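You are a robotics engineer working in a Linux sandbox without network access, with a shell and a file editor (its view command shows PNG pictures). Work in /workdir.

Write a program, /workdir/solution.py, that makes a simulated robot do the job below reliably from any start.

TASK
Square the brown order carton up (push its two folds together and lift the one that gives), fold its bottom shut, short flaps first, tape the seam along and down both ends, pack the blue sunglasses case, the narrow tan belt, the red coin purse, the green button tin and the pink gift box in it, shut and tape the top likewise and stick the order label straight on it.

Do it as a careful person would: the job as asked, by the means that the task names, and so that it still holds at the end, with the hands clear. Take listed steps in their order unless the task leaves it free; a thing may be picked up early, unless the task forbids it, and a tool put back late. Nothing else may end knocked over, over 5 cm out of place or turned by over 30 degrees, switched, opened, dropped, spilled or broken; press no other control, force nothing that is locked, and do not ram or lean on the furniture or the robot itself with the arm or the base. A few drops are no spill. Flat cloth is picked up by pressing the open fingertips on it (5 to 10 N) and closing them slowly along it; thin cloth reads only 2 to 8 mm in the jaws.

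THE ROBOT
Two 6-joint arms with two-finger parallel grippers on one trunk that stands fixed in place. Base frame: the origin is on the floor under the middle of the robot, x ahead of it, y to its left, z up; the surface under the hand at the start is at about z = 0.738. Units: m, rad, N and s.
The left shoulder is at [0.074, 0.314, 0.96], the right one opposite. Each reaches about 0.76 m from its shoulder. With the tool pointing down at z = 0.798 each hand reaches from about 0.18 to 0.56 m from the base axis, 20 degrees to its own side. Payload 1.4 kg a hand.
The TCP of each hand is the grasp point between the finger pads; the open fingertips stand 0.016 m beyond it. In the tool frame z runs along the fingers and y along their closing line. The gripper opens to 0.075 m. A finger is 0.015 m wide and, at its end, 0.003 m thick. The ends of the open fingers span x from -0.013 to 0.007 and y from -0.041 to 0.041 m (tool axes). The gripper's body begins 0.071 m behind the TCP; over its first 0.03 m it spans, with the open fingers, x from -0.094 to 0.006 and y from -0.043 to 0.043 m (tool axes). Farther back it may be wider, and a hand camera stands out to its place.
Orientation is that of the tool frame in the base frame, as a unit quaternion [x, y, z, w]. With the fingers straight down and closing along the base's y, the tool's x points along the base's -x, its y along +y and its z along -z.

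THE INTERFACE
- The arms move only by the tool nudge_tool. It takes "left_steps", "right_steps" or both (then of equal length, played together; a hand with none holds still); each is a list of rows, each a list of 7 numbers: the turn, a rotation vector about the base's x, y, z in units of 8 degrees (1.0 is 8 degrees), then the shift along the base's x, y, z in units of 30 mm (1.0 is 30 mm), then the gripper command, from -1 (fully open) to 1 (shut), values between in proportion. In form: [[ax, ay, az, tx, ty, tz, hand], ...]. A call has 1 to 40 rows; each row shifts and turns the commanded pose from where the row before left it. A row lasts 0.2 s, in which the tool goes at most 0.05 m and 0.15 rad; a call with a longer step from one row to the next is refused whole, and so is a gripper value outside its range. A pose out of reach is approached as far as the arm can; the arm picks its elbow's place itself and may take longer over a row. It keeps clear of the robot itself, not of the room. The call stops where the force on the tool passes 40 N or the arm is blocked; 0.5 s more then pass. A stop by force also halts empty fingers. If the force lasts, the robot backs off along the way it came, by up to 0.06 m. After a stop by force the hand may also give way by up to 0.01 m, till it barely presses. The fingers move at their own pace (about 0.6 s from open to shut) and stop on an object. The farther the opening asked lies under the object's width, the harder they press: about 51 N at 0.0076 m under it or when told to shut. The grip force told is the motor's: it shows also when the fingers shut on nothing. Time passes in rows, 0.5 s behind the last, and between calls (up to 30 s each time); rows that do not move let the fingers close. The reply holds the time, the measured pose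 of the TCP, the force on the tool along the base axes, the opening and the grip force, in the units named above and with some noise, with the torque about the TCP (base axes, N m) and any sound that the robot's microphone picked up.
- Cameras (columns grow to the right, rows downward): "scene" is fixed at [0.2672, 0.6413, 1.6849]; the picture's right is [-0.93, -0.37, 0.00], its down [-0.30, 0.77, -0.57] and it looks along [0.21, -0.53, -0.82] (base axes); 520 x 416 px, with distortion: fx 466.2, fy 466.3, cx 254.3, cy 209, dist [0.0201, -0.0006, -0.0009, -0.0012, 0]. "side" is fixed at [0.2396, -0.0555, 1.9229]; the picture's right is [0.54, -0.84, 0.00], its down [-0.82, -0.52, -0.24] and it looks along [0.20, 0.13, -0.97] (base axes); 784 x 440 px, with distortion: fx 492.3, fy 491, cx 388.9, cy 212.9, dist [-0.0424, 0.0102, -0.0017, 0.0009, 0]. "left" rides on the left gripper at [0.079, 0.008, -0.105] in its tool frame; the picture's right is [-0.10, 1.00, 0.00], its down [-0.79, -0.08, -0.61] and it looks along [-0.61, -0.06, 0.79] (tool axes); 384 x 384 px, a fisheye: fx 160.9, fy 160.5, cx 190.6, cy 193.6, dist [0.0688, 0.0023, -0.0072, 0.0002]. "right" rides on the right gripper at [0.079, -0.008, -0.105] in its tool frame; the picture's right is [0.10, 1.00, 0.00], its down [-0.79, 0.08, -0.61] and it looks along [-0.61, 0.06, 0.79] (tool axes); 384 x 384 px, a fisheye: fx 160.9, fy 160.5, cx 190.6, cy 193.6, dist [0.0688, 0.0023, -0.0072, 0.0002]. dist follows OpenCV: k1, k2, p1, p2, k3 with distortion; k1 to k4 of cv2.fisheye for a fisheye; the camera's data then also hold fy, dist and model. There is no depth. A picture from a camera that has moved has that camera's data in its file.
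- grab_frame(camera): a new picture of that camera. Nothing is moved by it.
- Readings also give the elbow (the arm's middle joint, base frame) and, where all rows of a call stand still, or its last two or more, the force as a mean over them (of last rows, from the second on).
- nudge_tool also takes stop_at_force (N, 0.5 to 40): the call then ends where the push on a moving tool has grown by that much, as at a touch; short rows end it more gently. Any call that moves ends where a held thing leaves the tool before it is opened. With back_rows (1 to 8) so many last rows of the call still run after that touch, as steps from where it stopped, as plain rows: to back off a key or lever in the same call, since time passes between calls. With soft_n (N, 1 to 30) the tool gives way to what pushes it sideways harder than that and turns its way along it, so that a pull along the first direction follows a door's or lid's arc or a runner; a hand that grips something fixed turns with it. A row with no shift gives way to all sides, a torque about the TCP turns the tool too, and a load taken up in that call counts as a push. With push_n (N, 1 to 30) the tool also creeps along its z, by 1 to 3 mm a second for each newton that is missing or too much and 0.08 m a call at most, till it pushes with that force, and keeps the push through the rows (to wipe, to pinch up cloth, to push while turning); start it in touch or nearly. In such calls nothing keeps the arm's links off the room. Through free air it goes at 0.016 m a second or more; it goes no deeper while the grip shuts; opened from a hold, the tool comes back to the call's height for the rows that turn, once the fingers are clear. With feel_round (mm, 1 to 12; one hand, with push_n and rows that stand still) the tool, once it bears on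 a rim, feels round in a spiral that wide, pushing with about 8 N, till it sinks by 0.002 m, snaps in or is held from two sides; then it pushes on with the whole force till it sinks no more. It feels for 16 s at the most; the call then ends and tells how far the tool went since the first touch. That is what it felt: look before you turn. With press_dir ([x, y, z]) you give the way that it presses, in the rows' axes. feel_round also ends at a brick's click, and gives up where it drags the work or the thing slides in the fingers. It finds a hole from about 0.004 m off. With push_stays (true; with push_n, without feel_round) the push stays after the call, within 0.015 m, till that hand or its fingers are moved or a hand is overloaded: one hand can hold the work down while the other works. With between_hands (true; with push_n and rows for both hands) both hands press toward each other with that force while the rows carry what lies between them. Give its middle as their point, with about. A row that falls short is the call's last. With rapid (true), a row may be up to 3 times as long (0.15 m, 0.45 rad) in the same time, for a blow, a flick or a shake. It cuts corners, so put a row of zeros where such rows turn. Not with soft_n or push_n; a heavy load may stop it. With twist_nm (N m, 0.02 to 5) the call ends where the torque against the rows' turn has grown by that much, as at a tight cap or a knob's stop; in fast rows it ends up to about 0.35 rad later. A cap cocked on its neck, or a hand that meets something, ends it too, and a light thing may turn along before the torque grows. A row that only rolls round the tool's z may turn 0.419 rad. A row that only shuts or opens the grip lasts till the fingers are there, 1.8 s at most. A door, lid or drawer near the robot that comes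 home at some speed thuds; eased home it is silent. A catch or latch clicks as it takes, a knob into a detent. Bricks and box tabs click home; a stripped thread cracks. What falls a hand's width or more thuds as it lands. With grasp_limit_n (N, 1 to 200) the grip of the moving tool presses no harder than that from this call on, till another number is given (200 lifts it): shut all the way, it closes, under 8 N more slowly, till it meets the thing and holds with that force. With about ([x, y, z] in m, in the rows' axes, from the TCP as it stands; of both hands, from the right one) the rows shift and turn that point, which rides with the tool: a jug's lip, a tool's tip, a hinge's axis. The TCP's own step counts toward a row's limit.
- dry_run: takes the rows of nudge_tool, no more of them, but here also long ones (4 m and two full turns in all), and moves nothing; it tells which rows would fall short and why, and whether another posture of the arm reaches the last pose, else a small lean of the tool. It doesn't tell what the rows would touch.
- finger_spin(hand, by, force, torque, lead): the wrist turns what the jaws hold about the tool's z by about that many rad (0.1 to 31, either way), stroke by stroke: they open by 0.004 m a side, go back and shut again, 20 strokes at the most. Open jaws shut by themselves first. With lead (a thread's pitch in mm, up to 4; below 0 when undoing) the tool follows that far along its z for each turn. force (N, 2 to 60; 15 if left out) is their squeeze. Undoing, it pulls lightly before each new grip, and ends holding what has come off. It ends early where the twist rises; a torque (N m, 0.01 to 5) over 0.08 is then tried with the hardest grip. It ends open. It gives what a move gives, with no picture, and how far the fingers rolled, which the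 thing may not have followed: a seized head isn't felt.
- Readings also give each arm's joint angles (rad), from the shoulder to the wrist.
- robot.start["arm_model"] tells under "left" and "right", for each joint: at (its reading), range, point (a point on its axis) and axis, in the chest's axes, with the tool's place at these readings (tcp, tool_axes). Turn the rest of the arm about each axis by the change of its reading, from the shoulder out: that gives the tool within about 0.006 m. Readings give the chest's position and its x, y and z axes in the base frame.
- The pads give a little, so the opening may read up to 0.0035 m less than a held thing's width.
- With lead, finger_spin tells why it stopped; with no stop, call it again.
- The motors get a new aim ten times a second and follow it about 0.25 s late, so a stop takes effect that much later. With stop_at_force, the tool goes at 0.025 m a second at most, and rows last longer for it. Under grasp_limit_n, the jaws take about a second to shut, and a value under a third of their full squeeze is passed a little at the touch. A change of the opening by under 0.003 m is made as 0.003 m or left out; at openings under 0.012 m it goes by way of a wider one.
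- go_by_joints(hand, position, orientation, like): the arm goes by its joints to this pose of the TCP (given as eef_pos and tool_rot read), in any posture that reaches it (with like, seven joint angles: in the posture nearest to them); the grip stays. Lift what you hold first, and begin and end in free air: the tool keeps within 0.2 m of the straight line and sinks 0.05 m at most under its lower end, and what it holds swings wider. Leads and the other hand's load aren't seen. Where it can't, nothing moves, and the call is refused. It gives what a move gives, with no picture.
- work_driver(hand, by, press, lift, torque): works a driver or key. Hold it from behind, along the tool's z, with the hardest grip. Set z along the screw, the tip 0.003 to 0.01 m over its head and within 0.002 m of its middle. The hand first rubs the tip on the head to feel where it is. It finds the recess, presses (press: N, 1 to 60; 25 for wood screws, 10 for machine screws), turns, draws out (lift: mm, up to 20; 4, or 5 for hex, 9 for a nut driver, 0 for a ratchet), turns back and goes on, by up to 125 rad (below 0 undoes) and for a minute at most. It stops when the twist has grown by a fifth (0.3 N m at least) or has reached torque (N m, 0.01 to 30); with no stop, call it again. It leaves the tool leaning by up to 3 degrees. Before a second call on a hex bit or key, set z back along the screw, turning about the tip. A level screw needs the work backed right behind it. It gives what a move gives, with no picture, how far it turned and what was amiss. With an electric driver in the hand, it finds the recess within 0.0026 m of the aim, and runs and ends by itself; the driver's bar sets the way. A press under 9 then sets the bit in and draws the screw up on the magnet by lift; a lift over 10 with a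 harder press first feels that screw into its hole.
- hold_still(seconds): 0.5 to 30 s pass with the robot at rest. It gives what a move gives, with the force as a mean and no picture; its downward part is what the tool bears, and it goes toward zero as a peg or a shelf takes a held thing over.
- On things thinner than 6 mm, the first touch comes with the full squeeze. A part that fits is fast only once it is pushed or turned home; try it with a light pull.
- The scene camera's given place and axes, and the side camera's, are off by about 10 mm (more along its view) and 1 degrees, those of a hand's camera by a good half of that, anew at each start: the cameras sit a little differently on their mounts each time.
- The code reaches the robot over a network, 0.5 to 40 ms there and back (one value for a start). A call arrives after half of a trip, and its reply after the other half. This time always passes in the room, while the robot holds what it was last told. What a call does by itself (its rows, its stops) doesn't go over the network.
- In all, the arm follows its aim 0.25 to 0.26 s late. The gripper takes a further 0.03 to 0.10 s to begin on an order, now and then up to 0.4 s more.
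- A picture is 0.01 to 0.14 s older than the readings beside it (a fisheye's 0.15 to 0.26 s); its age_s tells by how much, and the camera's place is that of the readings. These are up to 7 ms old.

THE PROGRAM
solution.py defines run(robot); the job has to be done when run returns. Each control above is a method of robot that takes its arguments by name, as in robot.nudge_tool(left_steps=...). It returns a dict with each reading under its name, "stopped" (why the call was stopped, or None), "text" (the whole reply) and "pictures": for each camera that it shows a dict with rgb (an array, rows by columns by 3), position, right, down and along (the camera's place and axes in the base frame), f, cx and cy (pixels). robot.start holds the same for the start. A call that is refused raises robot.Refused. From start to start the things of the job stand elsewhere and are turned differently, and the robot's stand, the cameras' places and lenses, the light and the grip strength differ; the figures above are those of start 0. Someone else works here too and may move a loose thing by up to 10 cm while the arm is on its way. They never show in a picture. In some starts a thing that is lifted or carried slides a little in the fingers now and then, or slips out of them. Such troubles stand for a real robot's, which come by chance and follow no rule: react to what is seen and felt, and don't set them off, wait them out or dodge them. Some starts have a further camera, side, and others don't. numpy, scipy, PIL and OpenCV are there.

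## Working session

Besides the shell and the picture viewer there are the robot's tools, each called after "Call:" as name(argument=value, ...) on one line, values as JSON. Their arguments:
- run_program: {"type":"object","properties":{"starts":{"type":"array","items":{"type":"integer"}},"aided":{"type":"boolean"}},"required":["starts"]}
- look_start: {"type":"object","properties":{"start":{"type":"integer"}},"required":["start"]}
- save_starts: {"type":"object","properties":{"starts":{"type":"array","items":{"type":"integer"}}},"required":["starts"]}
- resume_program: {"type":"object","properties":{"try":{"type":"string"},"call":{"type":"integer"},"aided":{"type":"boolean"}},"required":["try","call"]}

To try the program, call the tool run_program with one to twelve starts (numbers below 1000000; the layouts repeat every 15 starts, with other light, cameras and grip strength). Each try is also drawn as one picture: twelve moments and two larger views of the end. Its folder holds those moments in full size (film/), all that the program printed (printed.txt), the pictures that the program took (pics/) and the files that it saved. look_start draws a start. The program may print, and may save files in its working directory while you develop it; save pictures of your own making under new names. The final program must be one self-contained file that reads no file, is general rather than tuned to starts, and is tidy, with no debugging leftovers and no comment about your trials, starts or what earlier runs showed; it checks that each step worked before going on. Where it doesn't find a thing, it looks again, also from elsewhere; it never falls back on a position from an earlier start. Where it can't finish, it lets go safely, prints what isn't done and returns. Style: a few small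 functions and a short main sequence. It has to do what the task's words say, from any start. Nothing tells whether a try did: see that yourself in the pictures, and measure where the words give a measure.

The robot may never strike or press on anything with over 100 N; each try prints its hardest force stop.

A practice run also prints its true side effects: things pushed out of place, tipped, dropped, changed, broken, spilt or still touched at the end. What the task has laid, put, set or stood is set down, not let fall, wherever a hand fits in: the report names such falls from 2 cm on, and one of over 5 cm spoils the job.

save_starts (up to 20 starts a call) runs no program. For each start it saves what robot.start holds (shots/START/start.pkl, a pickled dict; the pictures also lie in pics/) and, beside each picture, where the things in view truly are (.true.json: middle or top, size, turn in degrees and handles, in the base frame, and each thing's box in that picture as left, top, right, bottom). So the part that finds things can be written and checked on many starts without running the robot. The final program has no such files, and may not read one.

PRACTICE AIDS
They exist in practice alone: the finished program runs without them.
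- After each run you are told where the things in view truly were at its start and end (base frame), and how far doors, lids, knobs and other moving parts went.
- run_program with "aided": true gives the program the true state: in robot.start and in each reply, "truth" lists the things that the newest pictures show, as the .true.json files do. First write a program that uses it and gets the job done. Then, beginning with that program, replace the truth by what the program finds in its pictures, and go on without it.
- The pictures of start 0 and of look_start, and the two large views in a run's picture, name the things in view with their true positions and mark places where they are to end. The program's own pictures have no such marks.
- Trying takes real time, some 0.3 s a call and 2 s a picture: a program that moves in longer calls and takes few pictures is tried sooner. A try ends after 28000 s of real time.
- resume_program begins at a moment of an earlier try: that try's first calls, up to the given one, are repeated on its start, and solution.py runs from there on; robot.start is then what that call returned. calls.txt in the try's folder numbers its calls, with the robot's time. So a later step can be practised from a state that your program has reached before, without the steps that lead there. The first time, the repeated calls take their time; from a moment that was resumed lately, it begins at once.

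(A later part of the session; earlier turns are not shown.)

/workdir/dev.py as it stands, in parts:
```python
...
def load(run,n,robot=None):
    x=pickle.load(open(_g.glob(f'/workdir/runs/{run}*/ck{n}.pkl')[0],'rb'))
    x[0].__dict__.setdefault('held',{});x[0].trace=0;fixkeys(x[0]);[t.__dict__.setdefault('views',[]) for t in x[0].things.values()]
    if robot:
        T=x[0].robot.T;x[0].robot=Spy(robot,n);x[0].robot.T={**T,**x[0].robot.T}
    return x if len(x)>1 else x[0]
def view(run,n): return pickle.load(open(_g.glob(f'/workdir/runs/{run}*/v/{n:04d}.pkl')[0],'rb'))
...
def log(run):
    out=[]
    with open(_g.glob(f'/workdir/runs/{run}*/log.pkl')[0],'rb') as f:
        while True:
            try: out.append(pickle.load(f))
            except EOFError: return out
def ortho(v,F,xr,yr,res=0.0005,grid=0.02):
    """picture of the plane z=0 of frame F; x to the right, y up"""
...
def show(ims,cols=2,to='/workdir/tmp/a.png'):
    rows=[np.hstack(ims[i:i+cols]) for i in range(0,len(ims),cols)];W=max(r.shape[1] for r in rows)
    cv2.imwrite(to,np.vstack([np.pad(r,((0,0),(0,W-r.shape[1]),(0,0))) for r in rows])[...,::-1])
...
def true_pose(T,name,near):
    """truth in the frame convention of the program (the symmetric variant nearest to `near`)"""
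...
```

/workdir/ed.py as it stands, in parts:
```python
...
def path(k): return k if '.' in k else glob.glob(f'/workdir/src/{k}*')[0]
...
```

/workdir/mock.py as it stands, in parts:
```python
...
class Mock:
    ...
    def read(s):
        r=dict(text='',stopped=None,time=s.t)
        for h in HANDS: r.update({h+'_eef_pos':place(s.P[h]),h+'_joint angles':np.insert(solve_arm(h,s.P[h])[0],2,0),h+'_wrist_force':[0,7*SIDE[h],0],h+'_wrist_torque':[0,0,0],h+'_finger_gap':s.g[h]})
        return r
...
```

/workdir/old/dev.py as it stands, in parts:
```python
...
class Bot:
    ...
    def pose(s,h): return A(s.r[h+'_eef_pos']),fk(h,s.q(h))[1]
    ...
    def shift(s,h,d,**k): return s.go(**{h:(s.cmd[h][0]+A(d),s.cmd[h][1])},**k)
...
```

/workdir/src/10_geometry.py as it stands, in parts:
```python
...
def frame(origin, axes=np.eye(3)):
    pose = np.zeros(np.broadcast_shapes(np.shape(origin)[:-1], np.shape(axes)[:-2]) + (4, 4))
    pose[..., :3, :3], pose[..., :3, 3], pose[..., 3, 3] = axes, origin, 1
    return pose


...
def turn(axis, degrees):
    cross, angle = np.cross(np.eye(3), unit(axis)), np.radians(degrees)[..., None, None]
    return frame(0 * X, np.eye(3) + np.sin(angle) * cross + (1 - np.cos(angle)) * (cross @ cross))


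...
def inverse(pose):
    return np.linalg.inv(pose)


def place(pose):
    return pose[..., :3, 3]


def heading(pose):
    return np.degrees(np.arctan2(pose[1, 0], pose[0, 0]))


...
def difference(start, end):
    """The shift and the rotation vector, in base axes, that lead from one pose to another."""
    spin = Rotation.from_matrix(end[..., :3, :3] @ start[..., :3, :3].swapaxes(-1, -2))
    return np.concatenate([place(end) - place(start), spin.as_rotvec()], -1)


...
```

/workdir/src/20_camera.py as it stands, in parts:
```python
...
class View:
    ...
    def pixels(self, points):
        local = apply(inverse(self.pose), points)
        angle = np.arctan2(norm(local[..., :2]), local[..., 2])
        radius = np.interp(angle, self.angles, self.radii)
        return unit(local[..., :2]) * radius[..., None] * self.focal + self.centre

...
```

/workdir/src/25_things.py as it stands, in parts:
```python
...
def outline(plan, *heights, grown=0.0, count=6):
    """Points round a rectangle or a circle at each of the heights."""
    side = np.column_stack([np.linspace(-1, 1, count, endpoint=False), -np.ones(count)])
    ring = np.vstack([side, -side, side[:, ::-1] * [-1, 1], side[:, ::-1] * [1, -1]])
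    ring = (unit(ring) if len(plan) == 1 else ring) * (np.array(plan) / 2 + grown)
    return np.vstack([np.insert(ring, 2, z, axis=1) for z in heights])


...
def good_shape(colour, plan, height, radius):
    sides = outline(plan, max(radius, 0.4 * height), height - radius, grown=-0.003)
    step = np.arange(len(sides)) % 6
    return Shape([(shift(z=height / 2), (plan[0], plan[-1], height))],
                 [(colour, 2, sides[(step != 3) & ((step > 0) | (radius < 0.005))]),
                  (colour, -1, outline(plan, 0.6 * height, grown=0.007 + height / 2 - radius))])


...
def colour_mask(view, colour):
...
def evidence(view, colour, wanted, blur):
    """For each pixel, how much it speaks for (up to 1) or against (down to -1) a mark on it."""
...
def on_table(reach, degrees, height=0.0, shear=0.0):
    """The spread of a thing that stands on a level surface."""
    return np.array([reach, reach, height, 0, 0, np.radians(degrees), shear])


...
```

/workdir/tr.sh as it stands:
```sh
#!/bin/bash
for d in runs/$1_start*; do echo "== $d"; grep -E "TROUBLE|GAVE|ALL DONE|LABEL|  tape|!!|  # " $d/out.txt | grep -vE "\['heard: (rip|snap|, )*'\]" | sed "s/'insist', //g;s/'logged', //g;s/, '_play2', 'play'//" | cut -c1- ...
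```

View /workdir/tmp/a.png

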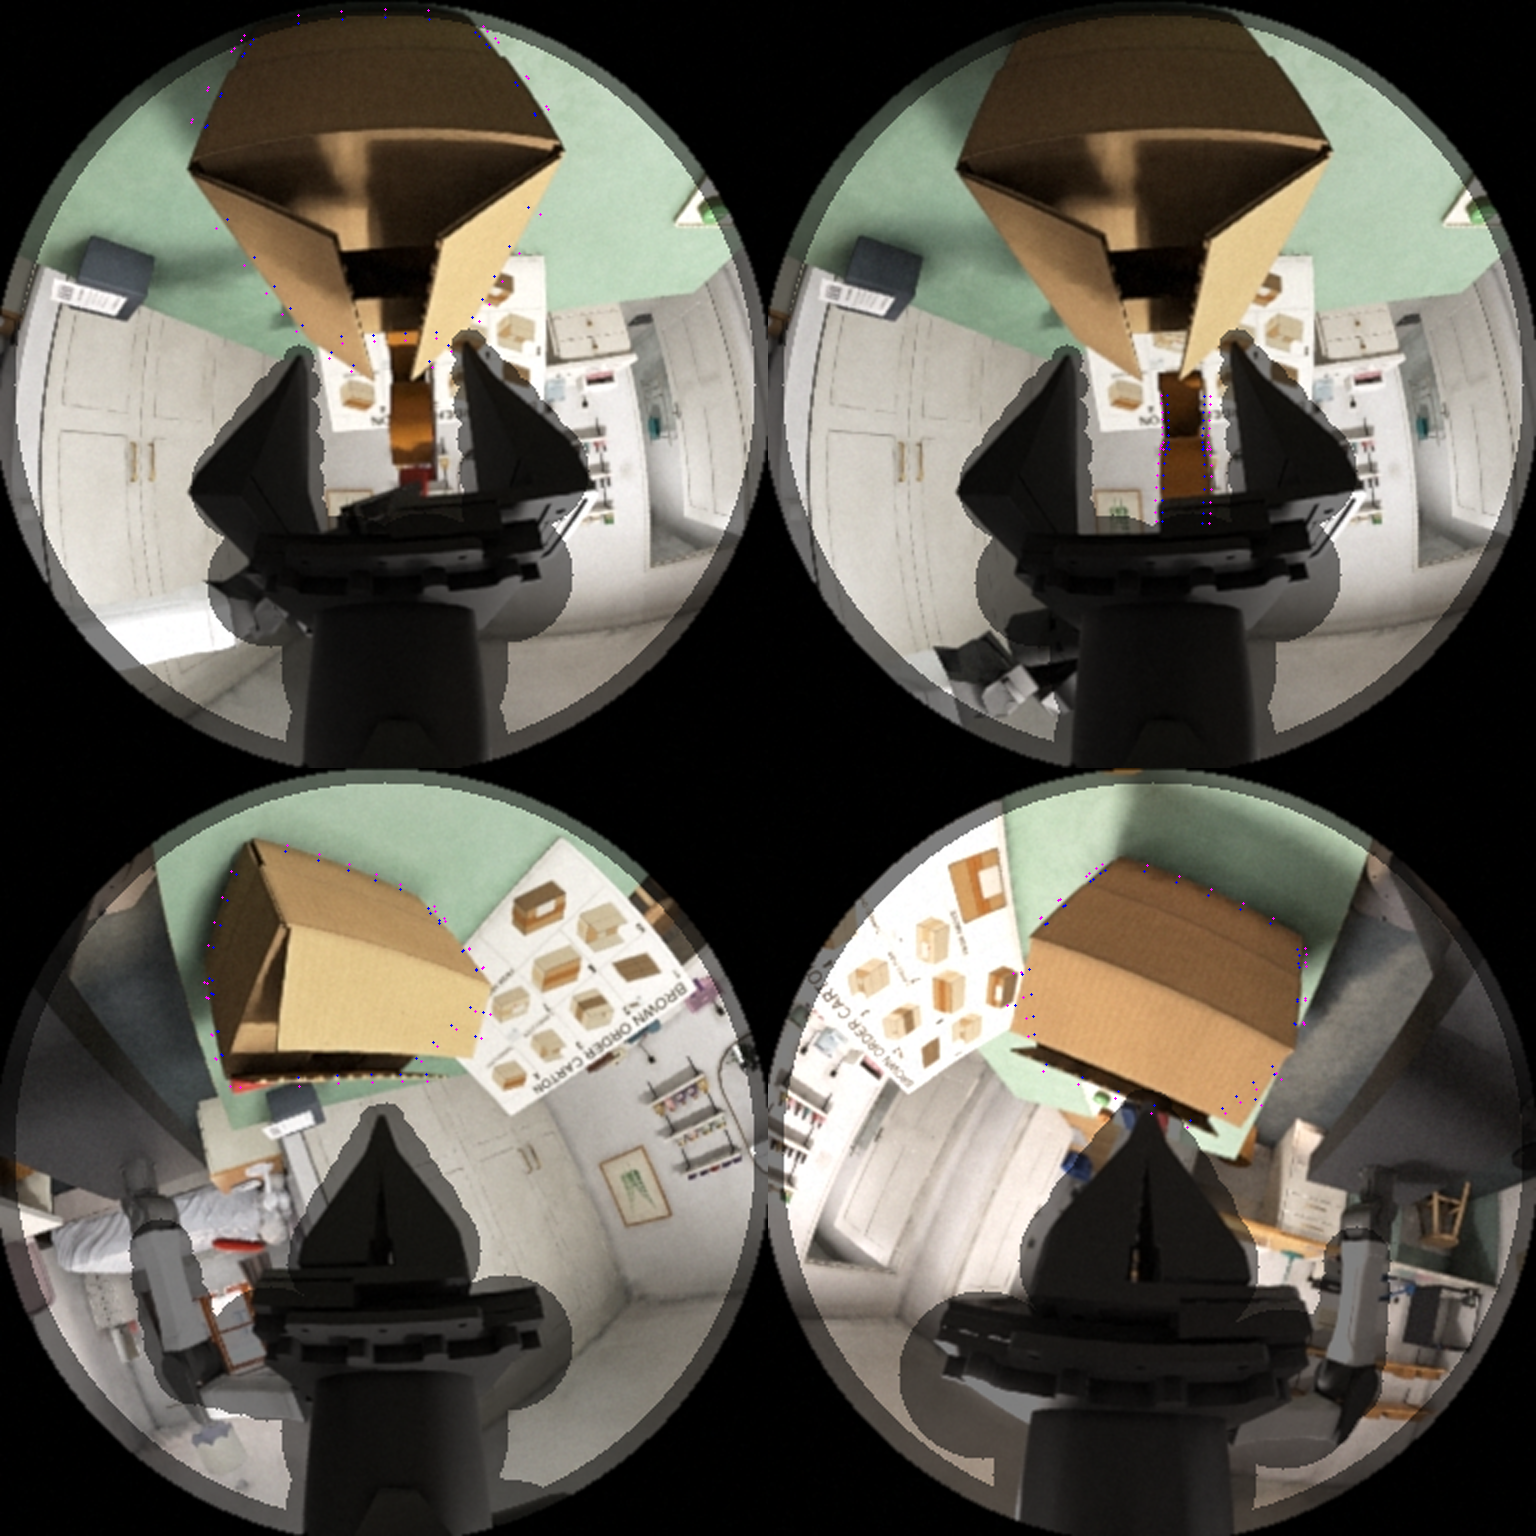

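```bash
cd /workdir && ./py - <<'E'
from dev import *
import dev
rig=load('083_start24',161);old=[view('083_start24',n) for n in(164,167)]
v=view('083_start24',204)
c=v.things['carton'];T={}
for w in old+[v]:T.update(w.truth)
F=rig.gauge@true_pose(T,'carton',c.pose);print(heading(F),T['back wall'],T['brown order carton'])
for d in range(-2,7):
    o=[]
    for V in([old[0]],[old[1]],[v],old+[v]):
        Q,s=dev._fit(V,c.shape,F@turn(Z,d),on_table(.015,0,0,.1),300);o.append('%.3f %s %.1f'%(s,(1000*place(inverse(F)@Q))[:2].round(),deg(Q[:3,0]@Q[:3,1])))
    print(d,*o,sep=' | ')
ims=[]
for w in old+[v]:
    for z in (-WALL/2-FLAP,WALL/2+.051): ims.append(ortho(w,F@shift(z=z),(-.17,.17),(-.12,.12),.0006))
show(ims,2)
E
```

```text
156.91800006988646 {'name': 'brown order carton back wall', 'centre': [0.486, 0.091, 0.878], 'moves': 'turns', 'axis': [0.0, 0.0, 1.0], 'pivot': [0.596, 0.043, 0.878], 'now': 92.3, 'shut_open': [90.0, 0.0]} {'name': 'brown order carton', 'centre': [0.413, -0.067, 0.878], 'size': [0.24, 0.101, 0.004], 'yaw': -23.0, 'tilt': 90, 'foot_top_z': [0.827, 0.928]}
-2 | 0.685 [  3. -12.] -0.1 | 0.672 [-1.  0.] 2.8 | 0.796 [-3. -2.] 2.4 | 0.628 [-2. -3.] 2.8
-1 | 0.695 [ 1. -8.] 1.3 | 0.649 [15.  1.] -7.5 | 0.821 [-3. -1.] 3.0 | 0.673 [-2. -2.] 2.8
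0 | 0.742 [ 2. -6.] 1.4 | 0.683 [0. 1.] 2.6 | 0.846 [-3. -3.] 3.8 | 0.705 [-1. -4.] 3.1
1 | 0.777 [ 1. -4.] 1.7 | 0.676 [15.  2.] -7.6 | 0.853 [-3. -5.] 5.0 | 0.734 [-0. -2.] 2.7
2 | 0.793 [ 2. -3.] 1.2 | 0.688 [15.  2.] -7.6 | 0.851 [-3. -3.] 4.8 | 0.743 [ 0. -2.] 2.7
3 | 0.800 [ 3. -2.] 1.6 | 0.696 [15.  2.] -7.6 | 0.841 [-2. -1.] 1.8 | 0.742 [-0. -1.] 3.0
4 | 0.770 [ 4. -2.] 1.6 | 0.699 [15.  3.] -7.6 | 0.820 [-1. -3.] 3.1 | 0.713 [ 1. -2.] 2.8
5 | 0.738 [ 4. -1.] 1.8 | 0.711 [15.  3.] -7.6 | 0.804 [-1. -4.] 2.5 | 0.668 [ 2. -1.] 1.0
6 | 0.705 [4. 1.] 2.4 | 0.720 [14.  3.] -7.3 | 0.781 [-1. -7.] 4.7 | 0.627 [ 3. -1.] 0.6
```

View /workdir/tmp/a.png

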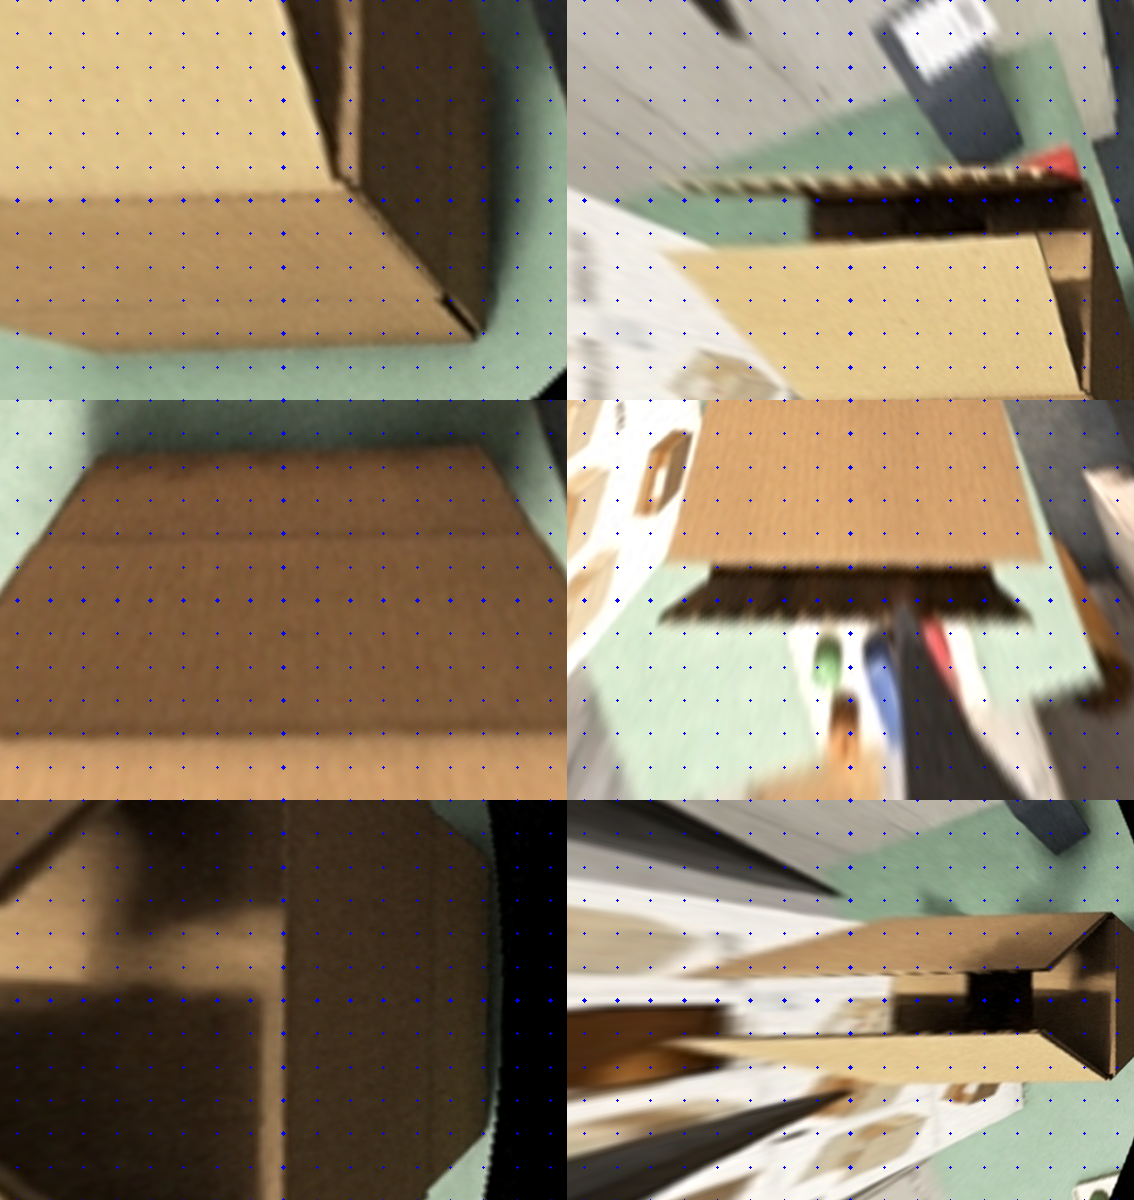

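```bash
cd /workdir && for s in 15 19 20 25 32 26 22; do grep -E "heard" runs/082_start$s/out.txt | sed "s/  # //;s/ \['heard: /:/;s/'\]//;s/rip/r/g;s/snap/S/g" | tr '\n' ' '; echo; done; ./py - <<'E'
from dev import *
for e in log('083_start24'):
    if e['n']==227: print(e['r'].keys(),e['r']['text'][-200:])
ims=[]
for n in (371,374,377,447):
    v=view('082_start22',n);c=v.pixels([.6,.47,.76] if n<400 else [.5,.5,.76]).astype(int);sl=np.s_[max(0,c[1]-64):max(0,c[1]-64)+128,c[0]-64:c[0]+64]
    ims+=[cv2.resize(x[sl],(384,384),interpolation=2) for x in(v.rgb,np.dstack([colour_mask(v,'pink')*255,colour_mask(v,'red')*255,colour_mask(v,'pink')*255]).astype(np.uint8))]
show(ims,4)
E
```

```text
202:r 203:r 205:r 207:r, r 210:r, r 211:r, r 214:r 215:r 218:r 219:S, r 221:S 616:r 618:r, S, r 619:r 621:r 623:r 626:r, r, r 627:r, r 630:r 633:r 634:r 635:S, r, S, r, S, r 637:S 
203:r 204:r 207:r 208:r 211:r, r 212:r 215:r 216:r 219:r 220:S, r 222:S 549:r 550:r, S, r 551:r 554:r 555:r, r 558:r, r 559:r 562:r 563:r 566:r 567:r, S, r, S, r 568:r 569:S 
223:r 224:r 226:r 228:r, r 231:r, r 232:r 235:r 236:r 239:r 240:S, r 242:S 565:r 566:r, S, r 567:r 570:r 571:r 574:r, r 575:r 578:r 582:r 583:S, r, S, r, r 585:S 
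215:r 218:r 220:r, r 223:r, r 224:r, r 227:r 228:r 231:r 232:S, r 234:S 527:r 528:r, S, r 529:r 532:r 533:r 534:r 536:r, r 537:r 540:r 544:r 545:S, r, S, r, r 547:S 
210:r 213:r 215:r, r 218:r, r 219:r 222:r 223:r 226:r 227:S, r 229:S 585:r 586:r, S, r 590:r 591:r 594:r, r, r 595:r 598:r 599:r 601:r 602:r 603:S, r, S, r, r 605:S 
221:r 222:r 224:r 226:r, r 229:r, r 230:r 233:r 234:r 237:r 238:r, S, r 240:S 
212:r 215:r 217:r, r 220:r, r 221:r, r 224:r 225:r 228:r 229:S, r 231:S 678:r 679:r 691:S 700:thud 
dict_keys(['stopped', 'text', 'time', 'left_eef_pos', 'left_tool_rot', 'left_wrist_force', 'left_wrist_torque', 'left_finger_gap', 'left_gripper_force', 'left_joint angles', 'left_elbow', 'right_eef_pos', 'right_tool_rot', 'right_wrist_force', 'right_wrist_torque', 'right_finger_gap', 'right_gripper_force', 'right_joint angles', 'right_elbow', "left joints allow a turn about the tool's z of", "right joints allow a turn about the tool's z of", 'chest position', 'chest axes', 'heard']) 745, -2.443]
right joints allow a turn about the tool's z of: [2.793, -1.222]
chest position: [-0.0004, -0.0003, 0.96]
chest axes: [[1.0, 0.0, 0.0004], [0.0, 1.0, 0.0], [-0.0004, 0.0, 1.0]]
heard: rip
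```

View /workdir/tmp/a.png

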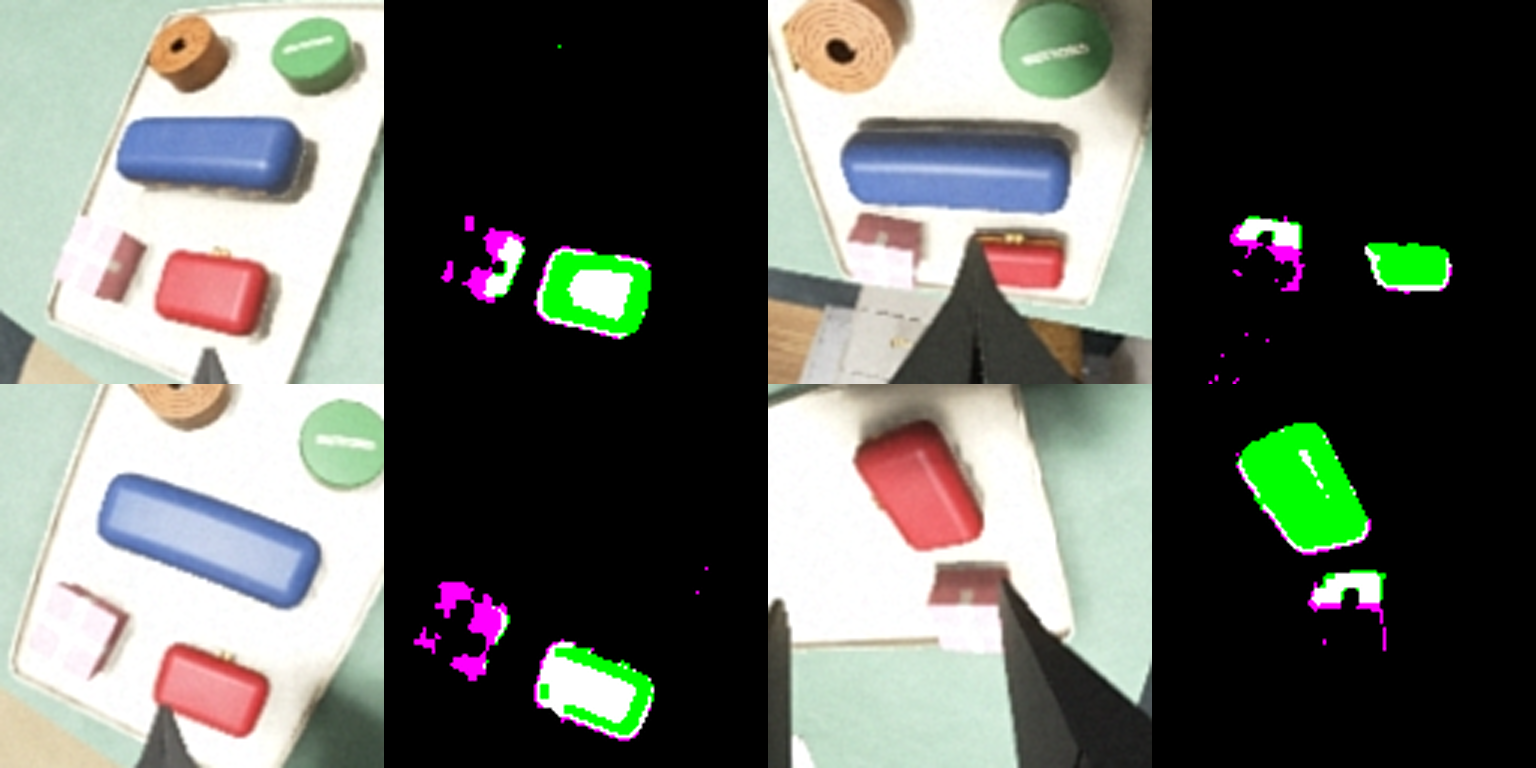

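```bash
cd /workdir && cat > tmp/g.py <<'E'
from dev import *
import dev,re,glob
def variant(k):
    dev.evidence.cache_clear();COLOURS['scarlet']=(340,378,.53,1,.1,1)
    COLOURS['pink']=(290,374,.07,.55,.2,1) if k==0 else (280,374,.035,.55,.2,1)
    S=good_shape(*GOODS['gift box'])
    if k==2: S.marks.append(('scarlet',-2,outline((.048,.048),.01,.02)))
    if k==3: COLOURS['pink']=(280,374,.035,.5,.2,1);S.marks.append(('red',-2,outline((.03,.03),.026)))
    return S
for d in sorted(glob.glob('runs/082*')):
    run=d[5:];out=open(d+'/out.txt').read();ns=sorted(set(map(int,re.findall(r'see (\d+) gift box',out))));rig=load(run,32)
    for n in ns[:-1]:
        V=[view(run,m) for m in (n-6,n-3,n) if os.path.exists(f'{d}/v/{m:04d}.pkl')];T={}
        for v in V:T.update(v.truth)
        g=V[-1].things['tray'].pose@shift(z=TRAY_FLOOR);o=[]
        for k in range(4):
            S=variant(k);P,s=dev._fit(V,S,g,on_table(.2,90),4000);F=rig.gauge@true_pose(T,'gift box',P);e=difference(F,P)
            r=dev._fit(V,S,frame([*place(rig.gauge@true_pose(T,'coin purse',P))[:2],g[2,3]]),on_table(.02,90),200)[1]
            o.append('%.2f/%.2f %3.0f %3.0f %3.0f°'%(s,r,*1000*e[:2],deg(e[5])))
        print(run[4:],n,len(V),*o,sep=' | ',flush=True)
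E
./py tmp/g.py
```

```text
start15 | 333 | 3 | 0.75/0.41  -1   0  -3° | 0.92/0.41  -1   2  -1° | 0.91/0.01  -1   0  -2° | 0.91/-0.18  -1   0  -2°
start15 | 350 | 3 | 0.85/0.47  -3  -2  -0° | 0.92/0.48  -3  -2  -1° | 0.92/0.26  -3  -2  -0° | 0.92/0.00  -3  -2  -1°
start15 | 388 | 2 | 0.63/0.18  -3  -2  -3° | 0.66/0.16  -4  -2   0° | 0.66/-0.18  -4  -2  -0° | 0.66/-0.35  -4  -2   1°
start19 | 333 | 3 | 0.71/0.42  -5   4   1° | 0.90/0.42  -4   4   1° | 0.90/0.12  -4   4   1° | 0.91/-0.27  -4   4   1°
start19 | 350 | 3 | 0.56/0.42  -3   2  -0° | 0.83/0.42  -5   5  -2° | 0.83/0.01  -5   5  -2° | 0.83/-0.11  -6   4  -0°
start19 | 388 | 2 | 0.77/0.49  -7   2  -2° | 0.84/0.48  -6   2  -2° | 0.84/0.11  -6   2  -2° | 0.84/0.09  -6   2  -2°
start20 | 353 | 3 | 0.92/0.38   4   4  -0° | 0.95/0.38   5   3  -0° | 0.95/-0.02   4   3  -0° | 0.95/-0.15   4   3  -0°
start20 | 391 | 2 | 0.91/0.21   5   3  -4° | 0.93/0.20   5   3  -4° | 0.93/-0.22   5   3  -3° | 0.76/-0.21   6   3  -4°
start22 | 377 | 3 | 0.54/0.54 -91  12   5° | 0.90/0.54   2   2   1° | 0.90/0.30   2   1   1° | 0.90/-0.21   2   1   1°
start22 | 395 | 3 | 0.46/0.46 -81   1   8° | 0.71/0.46   1   1   1° | 0.71/0.24   1   1  -0° | 0.71/-0.19   1   0   1°
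start22 | 412 | 3 | 0.42/0.42 -90   9  -1° | 0.41/0.42 -99   7  23° | 0.40/0.19  -1  -2   0° | 0.40/-0.19  -1  -2  -0°
start22 | 450 | 2 | 0.64/0.29  -2   1  -1° | 0.79/0.29  -5   2   3° | 0.78/-0.07  -5   2   2° | 0.78/-0.29  -5   3   0°
start23 | 335 | 3 | 0.89/0.31  10  -0  -1° | 0.92/0.31  10   0  -0° | 0.92/-0.08  10   1   0° | 0.88/-0.31  10   1  -1°
start23 | 352 | 3 | 0.78/0.35   7   2  -1° | 0.88/0.35   8   1  -1° | 0.88/0.00   8   1  -2° | 0.88/-0.23   8   1  -1°
start23 | 390 | 2 | 0.89/0.25   9   1   0° | 0.93/0.27   8   1  -2° | 0.93/-0.18   8   1  -0° | 0.92/-0.28   9   0  -3°
start25 | 345 | 3 | 0.84/0.34  -6   2  -1° | 0.92/0.34  -6   2   0° | 0.92/-0.02  -6   2   0° | 0.92/0.10  -6   2  -1°
start25 | 383 | 2 | 0.86/0.18  -3   3  -5° | 0.88/0.19  -4   3  -2° | 0.87/-0.18  -4   4   1° | 0.57/-0.02  -3   3  -4°
start26 | 352 | 3 | 0.85/0.38   9  -0   1° | 0.92/0.38   9  -1   1° | 0.92/0.06   9  -1   1° | 0.92/-0.09   9  -1   1°
start26 | 369 | 3 | 0.91/0.29   8  -0   1° | 0.96/0.28   8  -1   1° | 0.96/0.02   8  -1   1° | 0.96/-0.20   8  -1   1°
start26 | 407 | 2 | 0.87/0.24   6  -2   0° | 0.92/0.24   7  -3  -1° | 0.92/-0.23   7  -3  -1° | 0.92/-0.32   7  -3  -1°
start32 | 365 | 3 | 0.78/0.38  -3   0   1° | 0.86/0.38  -2   0   0° | 0.86/0.01  -2   0   1° | 0.86/0.12  -2   0   1°
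start32 | 403 | 2 | 0.91/0.13   1  -1   2° | 0.91/0.14   1  -1   2° | 0.91/-0.14   1  -1   2° | 0.72/-0.10   1  -0   3°
```

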